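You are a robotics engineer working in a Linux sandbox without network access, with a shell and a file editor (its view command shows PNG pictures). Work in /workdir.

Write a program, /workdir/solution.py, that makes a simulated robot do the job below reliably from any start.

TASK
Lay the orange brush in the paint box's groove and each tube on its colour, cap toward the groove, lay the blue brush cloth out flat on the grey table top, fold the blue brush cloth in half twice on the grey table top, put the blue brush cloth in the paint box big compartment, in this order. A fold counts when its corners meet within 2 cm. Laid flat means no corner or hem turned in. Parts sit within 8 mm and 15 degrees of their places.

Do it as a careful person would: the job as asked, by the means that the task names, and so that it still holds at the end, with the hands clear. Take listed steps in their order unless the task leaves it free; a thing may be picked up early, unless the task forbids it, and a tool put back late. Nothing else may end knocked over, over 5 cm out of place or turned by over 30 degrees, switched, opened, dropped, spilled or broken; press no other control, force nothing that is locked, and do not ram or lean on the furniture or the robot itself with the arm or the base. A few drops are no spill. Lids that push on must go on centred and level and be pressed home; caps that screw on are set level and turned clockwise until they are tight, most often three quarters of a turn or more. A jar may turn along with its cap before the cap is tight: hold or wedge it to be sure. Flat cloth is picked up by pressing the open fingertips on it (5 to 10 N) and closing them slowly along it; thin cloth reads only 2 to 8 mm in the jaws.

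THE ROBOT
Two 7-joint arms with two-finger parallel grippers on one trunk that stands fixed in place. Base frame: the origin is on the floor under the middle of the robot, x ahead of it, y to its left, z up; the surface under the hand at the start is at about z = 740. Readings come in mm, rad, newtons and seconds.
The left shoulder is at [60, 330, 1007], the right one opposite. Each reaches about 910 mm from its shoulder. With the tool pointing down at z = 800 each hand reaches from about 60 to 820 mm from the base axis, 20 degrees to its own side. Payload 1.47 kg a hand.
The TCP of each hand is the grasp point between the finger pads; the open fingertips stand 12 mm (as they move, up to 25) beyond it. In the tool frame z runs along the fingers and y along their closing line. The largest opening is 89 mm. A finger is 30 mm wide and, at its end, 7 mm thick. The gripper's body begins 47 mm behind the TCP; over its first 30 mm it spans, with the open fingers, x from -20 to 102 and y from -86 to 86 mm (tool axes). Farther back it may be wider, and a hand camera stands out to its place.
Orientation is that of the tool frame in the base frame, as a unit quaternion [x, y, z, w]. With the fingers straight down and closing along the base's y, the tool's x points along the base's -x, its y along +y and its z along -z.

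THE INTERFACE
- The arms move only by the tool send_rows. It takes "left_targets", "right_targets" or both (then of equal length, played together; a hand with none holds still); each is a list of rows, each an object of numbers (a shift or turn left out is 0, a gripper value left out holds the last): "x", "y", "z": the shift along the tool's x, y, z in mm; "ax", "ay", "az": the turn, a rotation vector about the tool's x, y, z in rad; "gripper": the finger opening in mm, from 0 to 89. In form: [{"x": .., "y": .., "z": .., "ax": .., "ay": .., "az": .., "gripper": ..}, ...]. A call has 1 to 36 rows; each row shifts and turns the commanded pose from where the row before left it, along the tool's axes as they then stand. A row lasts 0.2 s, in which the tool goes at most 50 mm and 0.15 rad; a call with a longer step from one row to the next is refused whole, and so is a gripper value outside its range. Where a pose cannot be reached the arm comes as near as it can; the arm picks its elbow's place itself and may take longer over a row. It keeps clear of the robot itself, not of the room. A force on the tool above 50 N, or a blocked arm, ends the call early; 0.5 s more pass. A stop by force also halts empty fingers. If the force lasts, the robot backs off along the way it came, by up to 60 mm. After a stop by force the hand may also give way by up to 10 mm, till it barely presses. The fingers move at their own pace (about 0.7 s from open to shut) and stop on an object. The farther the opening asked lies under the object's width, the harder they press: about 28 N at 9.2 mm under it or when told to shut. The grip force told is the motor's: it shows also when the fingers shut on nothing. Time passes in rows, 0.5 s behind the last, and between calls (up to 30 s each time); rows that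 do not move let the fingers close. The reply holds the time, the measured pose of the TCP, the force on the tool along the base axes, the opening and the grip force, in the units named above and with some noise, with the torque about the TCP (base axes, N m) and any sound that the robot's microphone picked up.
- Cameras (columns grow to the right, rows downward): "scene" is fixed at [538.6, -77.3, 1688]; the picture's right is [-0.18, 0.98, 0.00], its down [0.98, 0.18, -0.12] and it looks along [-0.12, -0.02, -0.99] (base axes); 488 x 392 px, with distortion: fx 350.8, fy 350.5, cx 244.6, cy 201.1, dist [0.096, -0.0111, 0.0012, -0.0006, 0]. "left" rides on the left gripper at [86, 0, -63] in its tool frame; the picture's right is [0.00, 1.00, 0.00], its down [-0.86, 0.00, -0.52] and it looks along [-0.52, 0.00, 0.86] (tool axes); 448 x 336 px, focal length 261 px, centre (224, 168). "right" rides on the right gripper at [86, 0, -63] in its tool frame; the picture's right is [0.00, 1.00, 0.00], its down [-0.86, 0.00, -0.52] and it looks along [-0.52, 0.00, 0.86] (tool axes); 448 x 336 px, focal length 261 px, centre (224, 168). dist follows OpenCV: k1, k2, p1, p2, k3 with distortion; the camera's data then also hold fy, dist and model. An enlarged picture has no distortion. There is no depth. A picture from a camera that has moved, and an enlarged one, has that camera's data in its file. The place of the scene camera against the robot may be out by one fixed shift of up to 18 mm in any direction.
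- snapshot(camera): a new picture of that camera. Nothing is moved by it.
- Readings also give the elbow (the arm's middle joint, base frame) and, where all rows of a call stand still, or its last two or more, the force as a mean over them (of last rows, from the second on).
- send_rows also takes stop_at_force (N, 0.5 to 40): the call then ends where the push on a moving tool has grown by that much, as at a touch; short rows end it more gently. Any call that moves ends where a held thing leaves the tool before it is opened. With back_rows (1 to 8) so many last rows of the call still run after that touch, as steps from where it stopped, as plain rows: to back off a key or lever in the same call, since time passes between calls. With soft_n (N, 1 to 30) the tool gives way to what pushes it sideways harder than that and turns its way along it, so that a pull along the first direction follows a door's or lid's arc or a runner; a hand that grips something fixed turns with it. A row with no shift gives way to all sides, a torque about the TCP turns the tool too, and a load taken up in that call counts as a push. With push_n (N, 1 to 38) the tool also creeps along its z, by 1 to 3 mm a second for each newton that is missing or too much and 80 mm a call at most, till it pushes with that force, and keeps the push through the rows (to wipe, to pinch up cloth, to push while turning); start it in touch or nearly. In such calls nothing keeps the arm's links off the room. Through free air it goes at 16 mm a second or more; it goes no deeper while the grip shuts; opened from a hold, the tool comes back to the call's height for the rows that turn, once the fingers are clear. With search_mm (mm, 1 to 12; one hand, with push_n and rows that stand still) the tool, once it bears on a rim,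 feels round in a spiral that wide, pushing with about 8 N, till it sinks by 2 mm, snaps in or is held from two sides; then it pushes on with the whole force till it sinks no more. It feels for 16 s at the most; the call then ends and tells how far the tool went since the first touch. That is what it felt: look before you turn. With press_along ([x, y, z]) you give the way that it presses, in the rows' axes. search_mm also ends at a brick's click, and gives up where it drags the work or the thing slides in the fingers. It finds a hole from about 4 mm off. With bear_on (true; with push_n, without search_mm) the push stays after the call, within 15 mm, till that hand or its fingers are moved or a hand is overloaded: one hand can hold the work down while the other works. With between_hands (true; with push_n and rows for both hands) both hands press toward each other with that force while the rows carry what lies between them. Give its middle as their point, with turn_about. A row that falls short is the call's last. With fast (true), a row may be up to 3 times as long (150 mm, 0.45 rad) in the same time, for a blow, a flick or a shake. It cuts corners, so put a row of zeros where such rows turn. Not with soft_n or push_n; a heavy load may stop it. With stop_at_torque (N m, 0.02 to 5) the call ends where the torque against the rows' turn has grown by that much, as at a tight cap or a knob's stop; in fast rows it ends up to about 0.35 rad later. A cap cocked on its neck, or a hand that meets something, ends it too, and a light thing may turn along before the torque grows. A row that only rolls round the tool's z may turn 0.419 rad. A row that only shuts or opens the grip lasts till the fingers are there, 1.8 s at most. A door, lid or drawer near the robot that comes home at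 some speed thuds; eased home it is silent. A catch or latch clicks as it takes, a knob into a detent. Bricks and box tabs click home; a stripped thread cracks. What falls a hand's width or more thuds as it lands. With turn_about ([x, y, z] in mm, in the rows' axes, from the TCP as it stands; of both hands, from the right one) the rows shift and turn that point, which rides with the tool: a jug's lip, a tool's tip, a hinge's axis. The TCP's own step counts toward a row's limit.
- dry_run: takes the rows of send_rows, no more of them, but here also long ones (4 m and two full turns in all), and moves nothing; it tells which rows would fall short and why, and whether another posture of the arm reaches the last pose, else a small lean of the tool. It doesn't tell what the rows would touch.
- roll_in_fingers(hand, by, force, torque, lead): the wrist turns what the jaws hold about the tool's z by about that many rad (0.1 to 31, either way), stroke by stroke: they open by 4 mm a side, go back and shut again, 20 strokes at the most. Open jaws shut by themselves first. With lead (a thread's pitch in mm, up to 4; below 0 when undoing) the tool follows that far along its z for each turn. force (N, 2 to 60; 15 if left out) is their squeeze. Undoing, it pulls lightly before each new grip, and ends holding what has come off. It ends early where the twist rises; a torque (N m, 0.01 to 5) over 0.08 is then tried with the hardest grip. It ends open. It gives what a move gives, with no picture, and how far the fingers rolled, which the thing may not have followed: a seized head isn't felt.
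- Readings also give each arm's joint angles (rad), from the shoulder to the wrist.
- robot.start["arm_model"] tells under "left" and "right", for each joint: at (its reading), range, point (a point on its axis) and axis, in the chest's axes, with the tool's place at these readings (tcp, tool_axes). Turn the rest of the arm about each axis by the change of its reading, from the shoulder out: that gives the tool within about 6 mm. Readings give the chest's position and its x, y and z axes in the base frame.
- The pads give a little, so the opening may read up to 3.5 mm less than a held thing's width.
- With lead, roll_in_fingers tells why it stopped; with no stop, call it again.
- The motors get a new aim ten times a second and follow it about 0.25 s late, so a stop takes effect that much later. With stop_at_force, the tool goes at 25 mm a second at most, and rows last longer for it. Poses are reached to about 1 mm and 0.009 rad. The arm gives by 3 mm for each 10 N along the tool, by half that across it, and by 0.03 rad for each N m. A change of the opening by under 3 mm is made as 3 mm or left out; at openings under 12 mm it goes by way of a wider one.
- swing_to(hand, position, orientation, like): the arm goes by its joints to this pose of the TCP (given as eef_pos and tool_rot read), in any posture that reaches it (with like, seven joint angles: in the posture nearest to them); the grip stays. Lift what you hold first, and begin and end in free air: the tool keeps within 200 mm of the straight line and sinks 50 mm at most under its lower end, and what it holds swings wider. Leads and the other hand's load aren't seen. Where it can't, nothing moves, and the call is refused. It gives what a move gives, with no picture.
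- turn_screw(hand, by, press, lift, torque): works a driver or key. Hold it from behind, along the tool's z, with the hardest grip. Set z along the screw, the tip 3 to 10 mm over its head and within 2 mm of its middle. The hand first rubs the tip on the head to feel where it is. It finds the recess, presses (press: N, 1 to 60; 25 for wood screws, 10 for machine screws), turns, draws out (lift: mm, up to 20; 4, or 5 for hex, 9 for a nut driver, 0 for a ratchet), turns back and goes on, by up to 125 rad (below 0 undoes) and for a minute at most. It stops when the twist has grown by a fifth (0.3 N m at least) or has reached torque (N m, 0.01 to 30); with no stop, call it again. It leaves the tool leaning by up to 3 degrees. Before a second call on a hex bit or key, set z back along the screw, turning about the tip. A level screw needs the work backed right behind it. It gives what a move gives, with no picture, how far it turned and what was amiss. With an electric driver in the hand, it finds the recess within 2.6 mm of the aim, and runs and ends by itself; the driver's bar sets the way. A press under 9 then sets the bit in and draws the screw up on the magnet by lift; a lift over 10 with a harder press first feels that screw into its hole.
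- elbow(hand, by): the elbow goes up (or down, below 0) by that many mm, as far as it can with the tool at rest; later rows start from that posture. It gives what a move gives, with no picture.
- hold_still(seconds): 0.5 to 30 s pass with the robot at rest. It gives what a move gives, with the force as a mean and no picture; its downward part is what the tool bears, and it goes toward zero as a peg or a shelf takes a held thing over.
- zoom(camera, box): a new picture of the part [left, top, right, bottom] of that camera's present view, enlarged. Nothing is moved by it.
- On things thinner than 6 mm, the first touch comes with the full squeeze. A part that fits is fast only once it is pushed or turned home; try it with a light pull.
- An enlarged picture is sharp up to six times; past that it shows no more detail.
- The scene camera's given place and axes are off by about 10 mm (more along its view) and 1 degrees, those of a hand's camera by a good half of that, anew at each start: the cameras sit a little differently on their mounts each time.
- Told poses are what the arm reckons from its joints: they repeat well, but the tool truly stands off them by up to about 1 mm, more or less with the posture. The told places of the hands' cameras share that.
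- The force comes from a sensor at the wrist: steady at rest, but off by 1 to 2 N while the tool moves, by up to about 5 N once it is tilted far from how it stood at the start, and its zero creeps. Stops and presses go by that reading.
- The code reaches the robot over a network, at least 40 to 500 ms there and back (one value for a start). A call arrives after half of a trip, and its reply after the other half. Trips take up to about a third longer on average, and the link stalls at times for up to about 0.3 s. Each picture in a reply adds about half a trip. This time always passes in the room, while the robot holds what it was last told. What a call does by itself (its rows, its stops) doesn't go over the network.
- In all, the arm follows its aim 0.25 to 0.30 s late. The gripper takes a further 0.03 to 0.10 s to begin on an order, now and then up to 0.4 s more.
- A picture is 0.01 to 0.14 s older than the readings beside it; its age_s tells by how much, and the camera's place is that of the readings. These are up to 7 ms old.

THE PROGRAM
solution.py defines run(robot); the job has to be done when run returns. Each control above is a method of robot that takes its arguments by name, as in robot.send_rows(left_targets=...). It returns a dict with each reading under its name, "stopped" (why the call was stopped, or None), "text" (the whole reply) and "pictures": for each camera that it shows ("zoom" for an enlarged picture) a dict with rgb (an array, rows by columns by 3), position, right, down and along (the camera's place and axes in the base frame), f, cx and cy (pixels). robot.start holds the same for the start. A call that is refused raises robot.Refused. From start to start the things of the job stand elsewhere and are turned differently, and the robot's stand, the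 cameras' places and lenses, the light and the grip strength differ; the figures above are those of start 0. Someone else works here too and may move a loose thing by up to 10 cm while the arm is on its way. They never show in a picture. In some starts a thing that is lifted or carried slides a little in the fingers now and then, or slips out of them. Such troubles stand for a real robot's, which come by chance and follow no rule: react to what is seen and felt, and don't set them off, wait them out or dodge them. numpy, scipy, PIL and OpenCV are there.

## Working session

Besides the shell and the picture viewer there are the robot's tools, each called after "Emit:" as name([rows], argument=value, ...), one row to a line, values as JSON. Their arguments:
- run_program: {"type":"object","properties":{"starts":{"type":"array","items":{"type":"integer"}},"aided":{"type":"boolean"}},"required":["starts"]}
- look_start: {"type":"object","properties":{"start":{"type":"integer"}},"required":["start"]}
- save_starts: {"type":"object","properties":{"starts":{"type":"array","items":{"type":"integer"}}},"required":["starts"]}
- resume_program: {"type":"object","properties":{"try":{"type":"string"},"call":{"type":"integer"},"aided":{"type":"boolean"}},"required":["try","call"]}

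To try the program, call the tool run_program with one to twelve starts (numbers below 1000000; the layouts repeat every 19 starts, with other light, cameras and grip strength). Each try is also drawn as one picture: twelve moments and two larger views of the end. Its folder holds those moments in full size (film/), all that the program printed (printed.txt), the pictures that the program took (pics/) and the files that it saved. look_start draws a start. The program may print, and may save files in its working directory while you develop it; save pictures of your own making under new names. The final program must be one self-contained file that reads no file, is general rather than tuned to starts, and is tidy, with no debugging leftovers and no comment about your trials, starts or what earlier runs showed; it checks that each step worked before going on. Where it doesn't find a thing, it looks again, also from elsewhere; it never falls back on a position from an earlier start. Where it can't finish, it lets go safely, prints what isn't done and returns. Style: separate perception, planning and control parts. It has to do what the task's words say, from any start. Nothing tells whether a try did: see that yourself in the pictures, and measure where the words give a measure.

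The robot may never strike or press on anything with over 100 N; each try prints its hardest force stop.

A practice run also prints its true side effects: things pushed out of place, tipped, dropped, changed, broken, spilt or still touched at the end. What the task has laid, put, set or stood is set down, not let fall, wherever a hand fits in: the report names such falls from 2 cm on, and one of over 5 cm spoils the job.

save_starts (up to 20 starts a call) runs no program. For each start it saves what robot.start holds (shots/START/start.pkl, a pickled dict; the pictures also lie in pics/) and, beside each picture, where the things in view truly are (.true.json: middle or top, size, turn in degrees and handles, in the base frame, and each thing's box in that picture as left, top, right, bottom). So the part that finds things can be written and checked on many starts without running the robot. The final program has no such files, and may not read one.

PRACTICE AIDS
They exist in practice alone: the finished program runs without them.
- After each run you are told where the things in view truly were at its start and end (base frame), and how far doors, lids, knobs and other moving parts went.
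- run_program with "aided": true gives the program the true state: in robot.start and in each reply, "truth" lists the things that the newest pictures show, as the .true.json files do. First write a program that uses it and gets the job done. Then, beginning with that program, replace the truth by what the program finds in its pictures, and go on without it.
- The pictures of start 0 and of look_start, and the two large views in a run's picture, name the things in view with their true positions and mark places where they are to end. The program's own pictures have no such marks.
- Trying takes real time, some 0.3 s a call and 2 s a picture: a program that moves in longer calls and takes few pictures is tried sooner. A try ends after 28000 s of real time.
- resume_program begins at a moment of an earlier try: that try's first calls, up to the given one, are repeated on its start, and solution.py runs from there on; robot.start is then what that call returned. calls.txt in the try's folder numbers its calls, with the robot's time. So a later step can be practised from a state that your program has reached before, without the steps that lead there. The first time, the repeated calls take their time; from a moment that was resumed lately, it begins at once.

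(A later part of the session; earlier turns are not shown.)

```bash
cd /workdir; cat src/f_plan.py
```

```text
# ======================================================================================================================
# Planning
# ======================================================================================================================

HOVER_Z = TABLE_Z + 125.0
TRAVEL_Z = TABLE_Z + 260.0


def lean_matrix(lean):
    return Rotation.from_rotvec([lean[1], -lean[0], 0.0]).as_matrix()


class Pose:
    """A pose of the TCP. The yaw is the heading of the tool's -x with the fingers down, counted on through full turns
    as the wrist does; the lean is the way and angle by which the fingers point off the vertical."""

    def __init__(self, p, yaw, lean=(0.0, 0.0), opening=None):
        self.p = np.array(p, float)
        self.yaw = float(yaw)
        self.lean = np.array(lean, float)
        self.opening = opening

    @property
    def axes(self):
        c, s = heading(self.yaw)
        return lean_matrix(self.lean) @ np.array([[-c, -s, 0.0], [-s, c, 0.0], [0.0, 0.0, -1.0]])

    def at_height(self, z, opening=None):
        return Pose(at(self.p, z), self.yaw, self.lean, opening)

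    def raised(self, dz, opening=None):
        return self.at_height(self.p[2] + dz, opening)

    def toward(self, other, share):
        return Pose(self.p + (other.p - self.p) * share, self.yaw + (other.yaw - self.yaw) * share,
                    self.lean + (other.lean - self.lean) * share, other.opening)


def finger_length(opening):
    """How far the fingertips stand beyond the TCP; they swing on links, and reach farthest when nearly shut."""
    return math.sqrt(55.0 ** 2 - (opening / 2 - 9) ** 2) - 30.04


def wrist_middle(hand, xy):
    """The yaw in the middle of the wrist's range, which is a little under a full turn wide."""
    return angle_of(np.asarray(xy)[:2] - SHOULDER[hand][:2]) + SIDE[hand] * PI


def wrist_yaw(hand, xy, yaw):
    middle = wrist_middle(hand, xy)
    return middle + wrap(yaw - middle)


def reach_lean(hand, p):
    """The least outward lean of the fingers with which the arm reaches a point."""
    out = np.asarray(p)[:2] - SHOULDER[hand][:2]
    for lean in np.arange(0.0, 1.0, 0.02):
        c, s = heading(lean)
        if math.hypot(np.linalg.norm(out) - 247 * s - 76 * c, p[2] + 247 * c - 76 * s - SHOULDER[hand][2]) < 638:
            break
    return unit(out) * lean


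def air_pose(hand, xy, z, yaw, opening=None):
    return Pose(at(xy, z), yaw, reach_lean(hand, at(xy, z)), opening)


def tip_pose(hand, xy, z, yaw, span, lean=(0.0, 0.0), opening=None):
    """The pose that has the middle of the fingertips, span apart, over xy and their lowest edge at z."""
    pose = Pose((0, 0, 0), yaw, reach_lean(hand, at(xy, z + 24)) + lean, opening)
    axes = pose.axes
    pose.p = at(xy, z + abs(axes[2, 0]) * 15 + abs(axes[2, 1]) * (span / 2 + 7)) - axes[:, 2] * finger_length(span)
    return pose


def camera_pose(hand, xy, height, yaw=PI, lean=CAMERA_LEAN):
    """The pose that has the hand's camera that high over a point; at the full lean it looks straight down."""
    pose = Pose((0, 0, 0), wrist_yaw(hand, xy, yaw), -heading(yaw) * lean, OPEN)
    pose.p = at(xy, TABLE_Z + height) - pose.axes @ CAMERA_IN_TOOL
    return pose


def easy_posture(hand, pose):
    """Joint angles with the elbow over the line from the shoulder to the hand, far from the joints' ends."""
    azimuth = angle_of(pose.p[:2] - SHOULDER[hand][:2])
    return [-SIDE[hand] * azimuth, 0.3, 0.0, 1.6, 0.0, 1.4, SIDE[hand] * (pose.yaw - wrist_middle(hand, pose.p))]


def rest_pose(hand, yaw=None):
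    """Out of the other hand's way and of the cameras' view."""
    xy = SHOULDER[hand][:2] + (270, 230 * SIDE[hand])
    middle = wrist_middle(hand, xy)
    return Pose(at(xy, TRAVEL_Z), middle if yaw is None else np.clip(yaw, middle - 2.6, middle + 2.6), opening=OPEN)


def calibration_poses(hand, box):
    """Views of the labels from different heights and sides, after the one from straight above."""
    def over(u, v, height, turn, lean):
        return camera_pose(hand, box.to_base((u, v)), height, box.yaw + turn, lean)

    if hand == "left":
        return [over(-75, -60, 240, PI / 2, 0.25), over(-20, 0, 190, PI, 0.0), over(-75, 60, 240, -PI / 2, 0.25)]
    return [over(-75, 40, 240, -PI / 2, 0.25)]


# ---- The brush and the tubes ----

def part_goal(name, place, box, slots):
    if name == BRUSH:
        return box.moved(GROOVE_U, 0, PI / 2 if wrap(place.yaw - box.yaw) > 0 else -PI / 2)
    return box.moved(SLOT_U, SLOT_V[slots[name]])


def sits_at(name, place, goal, mm, rad):
    return place.near(goal, mm, rad, PI if name == BRUSH else 2 * PI)


def half_length(name):
    return BRUSH_HALF if name == BRUSH else TUBE_HALF


def part_section(name, along):
    """The height of the axis, the half width and the half height along a part that lies on the box's floor."""
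    if name == BRUSH:
        return BRUSH_Z, brush_half_width(along), brush_half_width(along)
    return TUBE_Z + 0.13 * along, tube_half_width(along), np.interp(along, (-47, 0, 34, 40), (1, 8, 12.5, 9))


def part_points(name, place):
    """Points under the middle of a part."""
    along = np.arange(4 - half_length(name), half_length(name) - 4, 2.0)
    return place.to_base(np.vstack([np.c_[along, share * part_section(name, along)[1]]
                                    for share in np.linspace(-0.7, 0.7, 5)]))


def part_faces(name, place, points):
    """For points of the plane: where along a part they lie, and the heights of its two sides (NaN beside it)."""
    along, across = place.to_own(points).T
    axis, width, height = part_section(name, along)
    depth = np.where((abs(along) < half_length(name)) & (abs(across) < width), height, np.nan)
    depth *= np.sqrt(np.maximum(1 - (across / width) ** 2, 0))
    return along, np.maximum(axis - depth, FLOOR_Z), axis + depth


def box_height(box, points):
    """The height of the box's top surface, or of the table, at points of the plane."""
    u, v = box.to_own(points).T
    out = np.maximum(abs(u) - BOX_HALF[0], abs(v) - BOX_HALF[1])
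    rib = (abs(u[:, None] - STRIP_U).min(1) < 1.5) | ((u < STRIP_U[0]) & (abs(v[:, None] - DIVIDER_V).min(1) < 1.5))
    return np.select([out > 0, out > -BOX_WALL, rib], [TABLE_Z, RIM_Z, RIB_Z], FLOOR_Z)


class Layout:
    """The box and the parts in and round it, as a height map. Of two parts that overlap, the later one is on top."""

    def __init__(self, box, parts):
        self.box = box
        self.parts = {}
        self.rises = {}
        for name, place in parts.items():
            self.rises[name] = self._resting_rise(name, place)
            self.parts[name] = place

    def _resting_rise(self, name, place):
        """How far above the box's floor a part rests on what is under it, as a function of the place along it."""
        points = part_points(name, place)
        along, under, _ = part_faces(name, place, points)
        slopes = np.linspace(-0.4, 0.4, 81)
        middles = (self.height(points) - under - slopes[:, None] * along).max(1)
        best = np.argmin(middles + 5 * abs(slopes))
        return np.poly1d([slopes[best], middles[best]])

    def top(self, name, points):
        along, _, upper = part_faces(name, self.parts[name], points)
        return np.nan_to_num(upper + self.rises[name](along), nan=TABLE_Z)

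    def height(self, points, without=None):
        return np.max([box_height(self.box, points)]
                      + [self.top(name, points) for name in self.parts if name != without], 0)

    def is_free(self, name, place):
        """Whether no other part takes up that place."""
        points = part_points(name, place)
        return np.mean(self.height(points, name) > box_height(self.box, points)) < 0.03

    def is_covered(self, name):
        points = part_points(name, self.parts[name])
        return any(np.mean(self.top(other, points) > self.top(name, points) + 5) > 0.03 for other in self.parts)

    def lowest_tips(self, name, grip, opening, margin):
        """How low the fingertips can go and shut at a grip. A finger is 7 mm thick at its end, and 13 from 8 mm up."""
        lowest = []
        for thickness, above in ((7.0, 0.0), (13.0, 8.0)):
            across = np.linspace(0.3 * opening, opening / 2 + thickness + margin, 12)
            points = grip.to_base(grid(np.linspace(-15 - margin, 15 + margin, 17), np.r_[across, -across]))
            lowest.append(self.height(points, name).max() + 1.5 - above)
        return max(lowest)


class Hold(NamedTuple):
    """Where the fingers' middle stands along a part and where they touch it, how far below its axis their tips go, and
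    by how much they may stay higher than that."""
    along: float
    touch: float
    depth: float
    slack: float


BRUSH_HOLDS = [Hold(along, math.copysign(max(abs(along) - 15, 0), along), 2.5, 2.0)
               for along in (0, 15, -15, 30, -30, 50, -50)]
TUBE_HOLDS = [Hold(along, along - 15, 2.0, 1.5) for along in (16, 8, 24, 0)] + [Hold(55, 46, 5.0, 3.5)]

# How much wider than the part the fingers open, and how far off its axis they stand. The brush rolls out of their way.
BRUSH_FITS = grid((7, 5), np.arange(-6, 6.1, 1.0))
TUBE_FITS = [(play, share * play) for play, share in grid((12, 8, 5), (0.0, -0.25, 0.25, -0.45, 0.45))]


class Transfer(NamedTuple):
    """How a part is taken, carried and laid down. A touch may stop the fingers up to slack above the taking pose."""
    take: Pose
    slack: float
    opening: float
    width: float
    way: list
    lay: Pose


def plan_transfer(hand, name, layout, goal, misses, crowding):
    """The best way to bring a part to its goal, or None where the fingers have no room. After misses they try another
    hold, and deeper. With some crowding (mm) they may come down on the flanks of other things and wedge them aside."""
    place, rise = layout.parts[name], layout.rises[name]
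    holds, fits = (BRUSH_HOLDS, BRUSH_FITS) if name == BRUSH else (TUBE_HOLDS, TUBE_FITS)
    liked = (0, 0, 50, -50) if name == BRUSH else (16, 55)
    options = []
    for hold in holds:
        axis, half_width, _ = part_section(name, hold.touch)
        width, above = 2 * float(half_width), rise(hold.touch)
        deep = axis + above - hold.depth
        lay_cost, spot, lay_tips = min(lay_options(name, layout, goal, hold.along, width), key=lambda option: option[0])
        for play, shift in fits:
            grip = place.moved(hold.along, shift)
            lack = layout.lowest_tips(name, grip, width + play, 1.5) - deep
            if lack <= hold.slack + crowding and wrist_yaws(hand, grip, spot):
                tips = deep + np.clip(lack, -np.clip(above, 0, min(5 + 3 * misses, 12)), hold.slack)
                cost = (0.15 * abs(hold.along - liked[misses % len(liked)]) - 0.5 * play + 0.4 * abs(shift)
                        + max(lack, 0) + lay_cost)
                options.append((cost, grip, tips, spot, max(lay_tips, tips - above + 1.0), play, width,
                                deep + hold.slack))
    if not options:
        return None
    _, grip, tips, spot, lay_tips, play, width, highest = min(options, key=lambda option: option[0])
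    yaws = wrist_yaws(hand, grip, spot)
    take = air_pose(hand, grip.xy, tips + finger_length(width), yaws[0])
    lay = air_pose(hand, spot.xy, lay_tips + finger_length(width), yaws[1])
    lift = max(32.0 - rise([-half_length(name), half_length(name)]).min(), 12.0)
    way = carrying_way(hand, layout.box, take, lay, max(take.p[2] + lift, RIM_Z + 4 + finger_length(width)))
    return Transfer(take, max(highest - tips, 1.5) + crowding, width + play, width, way, lay)


def carrying_way(hand, box, take, lay, z):
    """Low, and well inside the walls while the hand turns, so that a part that slips falls neither far nor out."""
    u, v = box.to_own(take.toward(lay, 0.6).p)
    clear_v = BOX_HALF[1] - 70 * min(abs(lay.yaw - take.yaw), 1.0)
    turned = air_pose(hand, box.to_base((u, np.clip(v, -clear_v, clear_v))), z, take.toward(lay, 0.8).yaw)
    return [take.at_height(z), turned, lay.at_height(z)]


def wrist_yaws(hand, grip, spot):
    """The yaws for taking and laying a part, both within the wrist's range, or None."""
    for flip in (PI, 0.0):
        yaws = [wrist_yaw(hand, place.xy, place.yaw + flip) for place in (grip, spot)]
        if all(abs(yaw - wrist_middle(hand, place.xy)) < PI - 0.2 for yaw, place in zip(yaws, (grip, spot))):
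            return yaws
    return None


def lay_options(name, layout, goal, along, width):
    """(cost, place of the grip, fingertip height): by a wall a tube is turned a little to make room for a finger."""
    for aside in (0.0,) if name == BRUSH else (0.0, 5.0, -5.0):
        spot = goal.moved(along, aside, aside / (TUBE_HALF + along) if aside else 0.0)
        tips = max(RIB_Z + 1.5, layout.lowest_tips(name, spot, width + 4, 0.3))
        yield 0.7 * abs(aside) + 0.5 * (tips - RIB_Z), spot, tips


def plan_nudge(name, layout, goal):
    """For a part in its own groove or slot but not far enough along: (fingertip track, its height), or
    None."""
    place, rise = layout.parts[name], layout.rises[name](16.0)
    along, across = goal.to_own(place.xy)
    if not (3 < abs(along) < 30 and abs(across) < 7 and rise < 5 and sits_at(name, place, goal, 31, 0.15)):
        return None
    axis, _, height = part_section(name, 16.0)
    return [place.to_base((16, 0)), place.to_base((16, 0)) - along * goal.axes[0]], axis + height + rise


# ---- The cloth ----

SPINE_X = 386.0


def covers_box(cloth, box, margin=10.0):
    return bool(np.any(np.all(abs(box.to_own(cloth.rim)) < BOX_HALF + margin, axis=1)))


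def tracks_off_box(cloth, box):
    """For each hand, where it presses on the cloth beyond the box and where it slides to, to draw the cloth off."""
    own = box.to_own(cloth.corners)
    aside = np.clip(cloth.centre[1] - 60, -100, 90) - cloth.centre[1]
    tracks = {}
    for hand, near, far in (("left", NEAR_LEFT, FAR_LEFT), ("right", NEAR_RIGHT, FAR_RIGHT)):
        hem = own[far] - own[near]
        press = (own[near] + hem * max(BOX_HALF[0] + 69 - own[near][0], 25) / hem[0]
                 - SIDE[hand] * 45 * left_of(unit(hem)))
        tracks[hand] = list(box.to_base([press, press + (max(BOX_HALF[0] + 52 - own[near][0], 0), aside)]))
    return tracks


def folding_place(box):
    """The middle of the flat cloth's near hem: to the right of the box, where both hands reach all of the cloth."""
    y = box.to_base(BOX_HALF * [(1, -1), (-1, -1)])[:, 1].min() - 43 - CLOTH_SIDES[1] / 2
    return np.array([260.0 if y < -230 else 280.0, y])


def bezier(points, count):
    points, order = np.array(points, float), len(points) - 1
    return [sum(math.comb(order, i) * t ** i * (1 - t) ** (order - i) * points[i] for i in range(order + 1))
            for t in np.linspace(0, 1, count)]


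def tracks_to_spread(cloth, goal):
    """For each hand, a track from a near corner: round the box, then toward the robot, which draws the cloth flat."""
    left, right = cloth.inside(NEAR_LEFT, 22, 20), cloth.inside(NEAR_RIGHT, 20, 22)
    start, end = (left + right) / 2, goal + (20, 0)
    bend = (start[0], end[1] - np.clip(start[1] - end[1], -10, 10))
    middles = bezier([start, bend, bend, (max(start[0] - 60, end[0]), end[1])], 5) + [end]
    spans = np.linspace(distance(left, right) / 2, CLOTH_SIDES[1] / 2 - 22.5, len(middles))
    angles = np.linspace(angle_of(left - right), PI / 2, len(middles))
    return {hand: [m + SIDE[hand] * s * heading(a) for m, s, a in zip(middles, spans, angles)] for hand in HANDS}


def tracks_to_smooth(cloth):
    """For each hand, a track from a far corner, away from the robot and out to the cloth's full width."""
    left, right = cloth.inside(FAR_LEFT, 22, 25), cloth.inside(FAR_RIGHT, 25, 22)
    end, span = (left + right) / 2 + (80, 0), np.array([0, CLOTH_SIDES[1] / 2 - 25])
    return {"left": [left, end + span], "right": [right, end - span]}


def pat(hand, xy, yaw):
    """The shut fingers come down on a pucker of the cloth, and go up again."""
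    return [tip_pose(hand, xy, TABLE_Z + up, yaw, 0, opening=0) for up in (55, 55, 50, 14, 6, 2, 2, 8, 100)]


class Pinch(NamedTuple):
    """How a hand takes up flat cloth: where, along which line and from what opening its fingers shut, and what they
    read when they have all the layers and nothing across their tips. Set on the cloth, two fingers raise a ridge of its
    top layer alone. At an edge, the outer finger stands on the table and pushes all layers against the inner one."""
    hand: str
    held: np.ndarray
    inward: np.ndarray
    yaw: float
    opening: float
    at_edge: bool
    force: float
    least: float
    most: float = OPEN

    def middle(self, opening):
        return self.held - self.at_edge * self.inward * (max(opening, 6.0) / 2 - 3.0)

    def pose(self, opening, dz=0.0):
        lean = self.at_edge * self.inward * math.asin(2.0 / (max(opening, 24.0) + 7))
        return tip_pose(self.hand, self.middle(opening), TABLE_Z + 3 + dz, self.yaw, self.opening, lean, opening)

    def closing(self):
        poses = [self.pose(opening) for opening in np.r_[np.linspace(self.opening, 0, 9), 0, 0]]
        return [pose.at_height(poses[0].p[2], pose.opening) for pose in poses]

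    def undoing(self):
        poses = [self.pose(opening, up) for opening, up in ((20, 6), (35, 6), (self.opening, 8), (self.opening, 60))]
        return poses + pat(self.hand, self.middle(0.8 * self.opening), self.yaw)


def jaw_yaw(line, near):
    """The yaw, nearest to a given one, at which the fingers shut along a line."""
    return near + wrap(angle_of(line) - PI / 2 - near, PI)


class Handling(NamedTuple):
    """One hand's work on the cloth: the pinch, the way with the cloth in hand, and the way out as the fingers open."""
    pinch: Pinch
    way: list
    out: list


# The opening fingers go on over a pinched edge that is laid down, and leave it flat: (ahead, up, lean, opening).
WAY_OUT = ((3, 0, 1, 14), (10, 1, 1, 30), (22, 6, 0.8, 45), (38, 25, 0.4, 45), (38, 100, 0, 45))


# The openings with which the fingers raise a ridge of flat cloth, and how far inside the hem, in the order of trying.
RIDGES = ((48.0, 24.0), (64.0, 24.0), (56.0, 17.0))


def first_fold(cloth, attempt):
    """The hands lift the cloth by the middles of its long hems till it hangs doubled, and lay it down toward the robot,
    leaning only so far that the wrists stay bent. Then they pat the ends of the fold, which the pinch has dented."""
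    opening, inset = RIDGES[attempt % len(RIDGES)]
    ahead = unit(cloth.side(FAR_LEFT) - cloth.side(NEAR_RIGHT))
    hang = (CLOTH_SIDES[0] - opening) / 2 + 6
    run = 1.5 * hang

    def handling(hand, middle):
        inward = unit(cloth.centre - middle)
        held = middle + inset * inward
        goal = held + (SPINE_X + opening / 2 - cloth.centre[0], 0)
        pinch = Pinch(hand, held, ahead, jaw_yaw(ahead, SIDE[hand] * 1.5 * PI), opening, at_edge=False,
                      force=7 + attempt // 2, least=1.8, most=6.0)

        def pose(on, up, lean=0.0, opening=None):
            return tip_pose(hand, goal + on * ahead, TABLE_Z + up, pinch.yaw, opening or 6, -0.2 * lean * ahead,
                            opening)

        way = [tip_pose(hand, held, TABLE_Z + 0.6 * hang, pinch.yaw, 6), pose(-run - 30, hang + 25), pose(-run, hang),
               pose(-0.45 * run, 0.45 * hang, 0.5), pose(-18, 14, 1), pose(0, 8, 1)]
        out = [pose(on, 8 + up, lean, opening) for on, up, lean, opening in WAY_OUT[:-1]]
        dent = goal + (opening / 2 - 20) * ahead + (17 - inset) * inward
        return Handling(pinch, way, out + pat(hand, dent, pinch.yaw))

    return {"left": handling("left", cloth.middle(FAR_LEFT)), "right": handling("right", cloth.middle(NEAR_RIGHT))}


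def second_fold(cloth, attempt):
    """One hand takes both layers of the left hem in the middle, turns them over and lays them on the right hem.
    It turns a little on the way, since the stiffer folded edge takes up more length in the bend."""
    bite = 57.0
    inward = unit(cloth.side(NEAR_LEFT) - cloth.side(FAR_RIGHT))
    start = cloth.inside(FAR_LEFT, 90, 0) + (bite - 3) * inward
    end = cloth.inside(FAR_RIGHT, 0, 90) - (bite - 7) * inward
    pinch = Pinch("right", start, inward, jaw_yaw(inward, -PI), opening=bite + 11, at_edge=True,
                  force=9 + min(attempt, 3), least=2.9, most=12.6)

    def pose(xy, up, share, opening=None):
        return tip_pose("right", xy, TABLE_Z + 10 + up, pinch.yaw + 0.12 * share, opening or 6, -0.75 * share * inward,
                        opening)

    arc = ((0.12, 38), (0.3, 77), (0.5, 90), (0.75, 58), (0.9, 22), (1, 0))
    out = ((3.5, 0, 1, 14), (14, 0.5, 0.8, 35), (26, 1, 0.6, 53), (47, 3, 0.4, 53), (67, 28, 0.2, 53), (47, 90, 0, 53))
    return {"right": Handling(pinch, [pose(start + share * (end - start), up, share) for share, up in arc],
                              [pose(end + on * inward, up, share, opening) for on, up, share, opening in out])}


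def carry_to_box(cloth, attempt, box):
    """The folded cloth is taken by the corner where its folds cross, which ties all layers together. It is drawn low
    over the box's wall, since they would fan out if it hung, and at last along its diagonal, which sets it straight."""
    bite = 65.0
    corner, tip = cloth.corners[NEAR_LEFT], cloth.corners[FAR_RIGHT]
    inward = unit(tip - corner)
    held = corner + (bite - 3) * inward
    lying = Place(cloth.centre, angle_of(cloth.side(NEAR_RIGHT) - cloth.side(FAR_LEFT)))
    (u0, v0), (u1, v1) = box.to_own(held), lying.to_own(held) + (COMPARTMENT_U + 3, 5)
    turn = wrap(box.yaw - lying.yaw)
    hand = min(HANDS, key=lambda hand: max(distance(p, SHOULDER[hand][:2]) for p in (held, box.to_base((u1, v1)))))
    yaw = jaw_yaw(inward, wrist_middle(hand, box.to_base((u0, v0 / 2))))
    pinch = Pinch(hand, held, inward, yaw, opening=bite + 8, at_edge=True, force=12 + min(attempt, 3), least=3.2)

    def pose(u, v, up, twist, lean=0.0, opening=None, on=0.0):
        back = heading(angle_of(inward) + turn + twist)
        return tip_pose(hand, box.to_base((u, v)) - on * back, TABLE_Z + up, yaw + turn + twist, opening or 8,
                        0.2 * lean * back, opening)

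    way = [pose(u0, v0 + 40, 52, -turn), pose(COMPARTMENT_U, -190, 52, -0.3),
           pose(COMPARTMENT_U + 40, v1 - 120, 52, -0.3), pose(u1 + 17, v1 - 15, 47, 0.16), pose(u1, v1, 18, 0.16, 1)]
    out = [pose(u1, v1, 18 + up, 0.16, lean, opening, on) for on, up, lean, opening in WAY_OUT]
    return {hand: Handling(pinch, way, out)}
```

```bash
cd /workdir; cat src/h_job.py
```

```text
# ======================================================================================================================
# The job
# ======================================================================================================================

WORK_AREA = ((560.0, 0.0), 450.0)
TOLERANCE = (8.0, math.radians(15))
PUSHING_YAWS = {"left": PI, "right": 0.4 - PI}
PULLING_YAWS = {"left": 1.5 * PI - 0.5, "right": -0.5 * PI}


class Job:
    def __init__(self, robot):
        self.arms = Arms(robot)
        self.eyes = Eyes(robot)
        self.box = None
        self.slots = None
        self.parts = {}
        self.lifted_at = Counter()
        self.misses = Counter()
        self.cloth = None

    # ---- Looking ----

    def look_down(self, hand, xy, height):
        self.arms.rest(*(other for other in HANDS if other != hand))
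        self.arms.travel({hand: camera_pose(hand, np.clip(xy, (380, -550), (680, 550)), height)})
        return self.eyes.look(hand)

    def look_round(self):
        self.arms.rest(*HANDS)
        return self.eyes.look("scene")

    def search_box(self):
        """A rough place of the box, from the scene camera or else from a hand over one place after another."""
        view = self.look_round()
        box = find_box(view, *WORK_AREA, turns(4))
        if box:
            self.eyes.balanced(view, box)
        for hand, y in (("left", 150), ("left", 350), ("right", -50), ("right", -250)):
            box = box or find_box(self.look_down(hand, (400, y), 520), (450, y), 220, turns(4))
        if not box:
            raise Unfinished("the paint box is not to be seen")
        return box

    def approach_box(self, hand, guess):
        """A view of the box from straight above and its rough place in that view, or None."""
        for offset, height in (((-40, 0), 430), ((-25, 20), 400), ((-55, -25), 480)):
            view = self.look_down(hand, guess.to_base(offset), height)
            box = find_box(view, guess.xy, 140, turns(2, guess.yaw, 0.3))
            if box and distance(box.xy, guess.xy) < 50:
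                return self.eyes.balanced(view, box), box
            guess = box or guess
        return None

    def survey(self):
        """Finds the box, reads its labels, and learns from it how the hands' cameras sit on their mounts."""
        for _ in range(3):
            guess, views, guesses, slots = self.search_box(), [], [], None
            for hand in HANDS[::-1]:
                found = self.approach_box(hand, guess)
                if not found:
                    break
                view, guess = found
                slots = slots or read_labels(view, guess)
                views.append(view)
                for pose in calibration_poses(hand, guess):
                    self.arms.travel({hand: pose})
                    views.append(self.eyes.look(hand))
                guesses += [guess] * (len(views) - len(guesses))
            if found and slots:
                box, mounts, misfit = calibrate(views, guesses, slots)
                if misfit < 1.6:
                    self.box, self.slots = box, slots
                    self.eyes.mounts.update(mounts)
                    return
        raise Unfinished("the paint box is not plain to see")

    def see_box(self, offset=(-25, 0), height=425):
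        """Follows the box, wherever it may have been moved, and gives a view of it from straight above."""
        for attempt in range(4):
            view = self.look_down("left", self.box.to_base(offset), height + 25 * attempt)
            box = fit_box(view, self.box)
            if not box:
                rough = find_box(view, self.box.xy, 140, turns(2, self.box.yaw, 0.6))
                box = rough and fit_box(view, rough)
                self.box = box or rough or (self.search_box() if attempt else self.box)
            if box and distance(view.position[:2], box.to_base(offset)) < 60:
                self.box = box
                return view
        raise Unfinished("the paint box is not plain to see")

    def see_layout(self):
        """The box and the parts; one that is missing or doubtful is looked for from two more places."""
        self.parts, scores = {}, dict.fromkeys(COLOURS + (BRUSH,), 0.0)
        for offset, height in (((-25, 0), 425), ((20, 30), 470), ((-70, -20), 400)):
            view = self.see_box(offset, height)
            for name in [name for name, score in scores.items() if score < SURE_SCORE]:
                others = [place for other, place in self.parts.items() if BRUSH not in (name, other) and other != name]
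                score, place = find_part(view, name, self.box.xy, 230, others)
                if score > scores[name]:
                    scores[name], self.parts[name] = score, place
            if min(scores.values()) >= SURE_SCORE:
                break
        return Layout(self.box, dict(sorted(self.parts.items(), key=lambda part: self.lifted_at[part[0]])))

    def see_cloth(self, hand, xy):
        """Finds the cloth from straight above: first at xy, then where some of it shows."""
        for attempt in range(3):
            view = self.look_down(hand, xy, 520 + 30 * attempt)
            cloth = find_cloth(view, xy, 400)
            if cloth and (cloth.whole or attempt):
                self.cloth = cloth
                return cloth
            cloth = cloth or find_cloth(self.look_round(), WORK_AREA[0], 700)
            xy = cloth.centre if cloth else xy + (0, -200)
        raise Unfinished("the cloth is not to be seen")

    def reach_cloth(self, hand, plan):
        """Brings the hands over the cloth by plan(cloth) -> (work, poses), and plans anew if it has been moved."""
        settled = False
        for _ in range(4):
            cloth = self.cloth
            work, poses = plan(cloth)
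            self.arms.hover(poses, twist=0.9)
            raised = 3 if cloth.is_flat() and not covers_box(cloth, self.box) else 20
            if settled or all(cloth.still_there(self.eyes.look(looking), raised) for looking in poses):
                return work
            settled = distance(self.see_cloth(hand, cloth.centre).centre, cloth.centre) < 8
        raise Unfinished("the cloth does not keep still")

    # ---- The brush and the tubes ----

    def uncover(self):
        """Slides the cloth off the box, where it hides the brush."""
        self.see_cloth("left", self.box.to_base((200, -20)))
        for _ in range(3):
            if not covers_box(self.cloth, self.box):
                return
            self.slide_cloth("left", lambda cloth: tracks_off_box(cloth, self.box), PUSHING_YAWS, 12)
            self.see_cloth("left", self.cloth.centre + (90, -70))
        if covers_box(self.cloth, self.box):
            raise Unfinished("the cloth stays on the box")

    def goals(self):
        return {name: part_goal(name, place, self.box, self.slots) for name, place in self.parts.items()}

    def misplaced(self, mm, rad):
        """The parts that are not seen at their places: the brush first, then the tubes from the walls inward."""
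        goals = self.goals()
        order = [BRUSH] + sorted(COLOURS, key=lambda colour: -abs(SLOT_V[self.slots[colour]]))
        return [name for name in order
                if name not in goals or not sits_at(name, self.parts[name], goals[name], mm, rad)]

    def transfer(self, name, layout, crowding=0.0):
        """One try at carrying a part to its place. False if the fingers have no room at it."""
        goal, misses = self.goals()[name], self.misses[name]
        plan = plan_transfer("left", name, layout, goal, misses, crowding)
        if not plan:
            return False
        self.arms.hover({"left": plan.take.at_height(HOVER_Z + 5, OPEN)})
        finer = confirm_part(self.eyes.look("left"), name, self.parts[name])
        if finer:
            layout.parts[name] = finer
            plan = plan_transfer("left", name, layout, goal, misses, crowding) or plan
        self.misses[name] += 1
        if (finer or misses) and self.arms.take("left", plan, (0.0, 1.5, -1.5)[misses % 3]):
            self.arms.lay("left", plan)
            self.lifted_at[name], self.misses[name] = self.arms.reading["time_s"], 0
        return True

    def nudge(self, name, layout):
        """One try at drawing a part along its groove or slot. False if it does not lie there."""
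        goal = self.goals()[name]
        plan = plan_nudge(name, layout, goal)
        if not plan:
            return False
        track, top = plan
        yaw = jaw_yaw(goal.axes[0], wrist_middle("left", goal.xy))
        self.arms.hover({"left": air_pose("left", track[0], HOVER_Z, yaw, 0)})
        self.arms.slide({"left": track}, {"left": yaw}, 3, top, 3)
        return True

    def stow_parts(self):
        """Looks, and does the safest thing that helps, till all parts are at their places."""
        attempts = Counter()
        while True:
            layout, goals = self.see_layout(), self.goals()
            todo = [name for name in self.misplaced(6.0, 0.17) if name in goals and attempts[name] < 10
                    and layout.is_free(name, goals[name]) and not layout.is_covered(name)]
            todo.sort(key=lambda name: self.misses[name] // 2)
            ways = (self.transfer, self.nudge, partial(self.transfer, crowding=8.0))
            tried = next((name for way in ways for name in todo if way(name, layout)), None)
            if not tried:
                break
            attempts[tried] += 1
        if self.misplaced(*TOLERANCE):
            raise Unfinished("not at its place: " + ", ".join(self.misplaced(*TOLERANCE)))

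    # ---- The cloth ----

    def slide_cloth(self, looking_hand, plan_tracks, yaws, step):
        def plan(cloth):
            tracks = plan_tracks(cloth)
            return tracks, {hand: air_pose(hand, tracks[hand][0], HOVER_Z, yaws[hand], OPEN) for hand in HANDS}

        self.arms.slide(self.reach_cloth(looking_hand, plan), yaws, step)

    def spread(self):
        goal = folding_place(self.box)
        self.slide_cloth("left", partial(tracks_to_spread, goal=goal), PULLING_YAWS, 20)
        self.see_cloth("right", goal + (180, 0))

    def smooth(self):
        """Draws the cloth away and back again till it lies flat."""
        for _ in range(3):
            if self.cloth.is_flat():
                return
            self.slide_cloth("right", tracks_to_smooth, PUSHING_YAWS, 15)
            self.see_cloth("right", self.cloth.centre + (80, 0))
            self.spread()
        if not self.cloth.is_flat():
            raise Unfinished("the cloth does not lie flat")

    def lay_flat(self):
        self.see_cloth("left", self.cloth.centre)
        self.spread()
        self.smooth()

    def handle_cloth(self, plan_work, from_flat=False):
        """Does plan_work(cloth, attempt) -> {hand: handling}. A pinch that fails is undone and tried again; so is, at
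        first, one that raises a lopsided ridge on the flat cloth."""
        def plan(cloth, attempt):
            work = plan_work(cloth, attempt)
            return work, {hand: w.pinch.pose(w.pinch.opening).at_height(HOVER_Z, OPEN) for hand, w in work.items()}

        for attempt in range(7):
            if from_flat:
                self.smooth()
            work = self.reach_cloth("right", partial(plan, attempt=attempt))
            pinches = {hand: handling.pinch for hand, handling in work.items()}
            checked = pinches if from_flat and attempt < 5 else {}
            if self.arms.pinch(pinches) and all(
                    ridge_is_even(self.eyes.look(hand), pinch.held, pinch.inward) for hand, pinch in checked.items()):
                return self.arms.handle(work)
            self.arms.undo(pinches)
            self.see_cloth("right", self.cloth.centre)
        raise Unfinished("the fingers get no hold of the cloth")

    def fold(self, plan_work, folds, shift):
        """Makes one more fold, which shifts the cloth's middle by about so much; again if it has stayed as it was."""
        for _ in range(3):
            self.handle_cloth(plan_work, from_flat=folds == 1)
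            centre = self.cloth.centre + shift
            if any(self.see_cloth(hand, centre).measures(folds) for hand in ("right", "left")):
                return
            if not self.cloth.measures(folds - 1):
                break
        raise Unfinished("the fold has not come out true")

    def put_in_box(self):
        for _ in range(3):
            self.see_box()
            self.handle_cloth(partial(carry_to_box, box=self.box))
            self.see_layout()
            if covers_box(self.see_cloth("left", self.box.to_base((COMPARTMENT_U, 0))), self.box):
                break
        if not (self.cloth.lies_in(self.box) and self.cloth.measures(2, 35)):
            raise Unfinished("the cloth does not lie folded in the compartment")

    def check_parts(self):
        if self.misplaced(*TOLERANCE):
            self.stow_parts()


def run(robot):
    """Does the steps in their order. Whatever stops them, the hands let go and what is left undone is named."""
    job = Job(robot)
    steps = [("finding the paint box", job.survey),
             ("drawing the cloth off the box", job.uncover),
             ("laying the brush and the tubes in their places", job.stow_parts),
             ("laying the cloth flat", job.lay_flat),
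             ("folding the cloth in half", partial(job.fold, first_fold, 1, (30, 0))),
             ("folding it in half again", partial(job.fold, second_fold, 2, (0, -70))),
             ("putting the cloth in the big compartment", job.put_in_box),
             ("making sure that the brush and the tubes are still in their places", job.check_parts)]
    for done, (_, step) in enumerate(steps):
        try:
            step()
        except Exception as trouble:
            print(f"Stopped: {trouble}. Not done: {'; '.join(name for name, _ in steps[done:])}.")
            break
    else:
        print("Done.")
    job.arms.clear()
```

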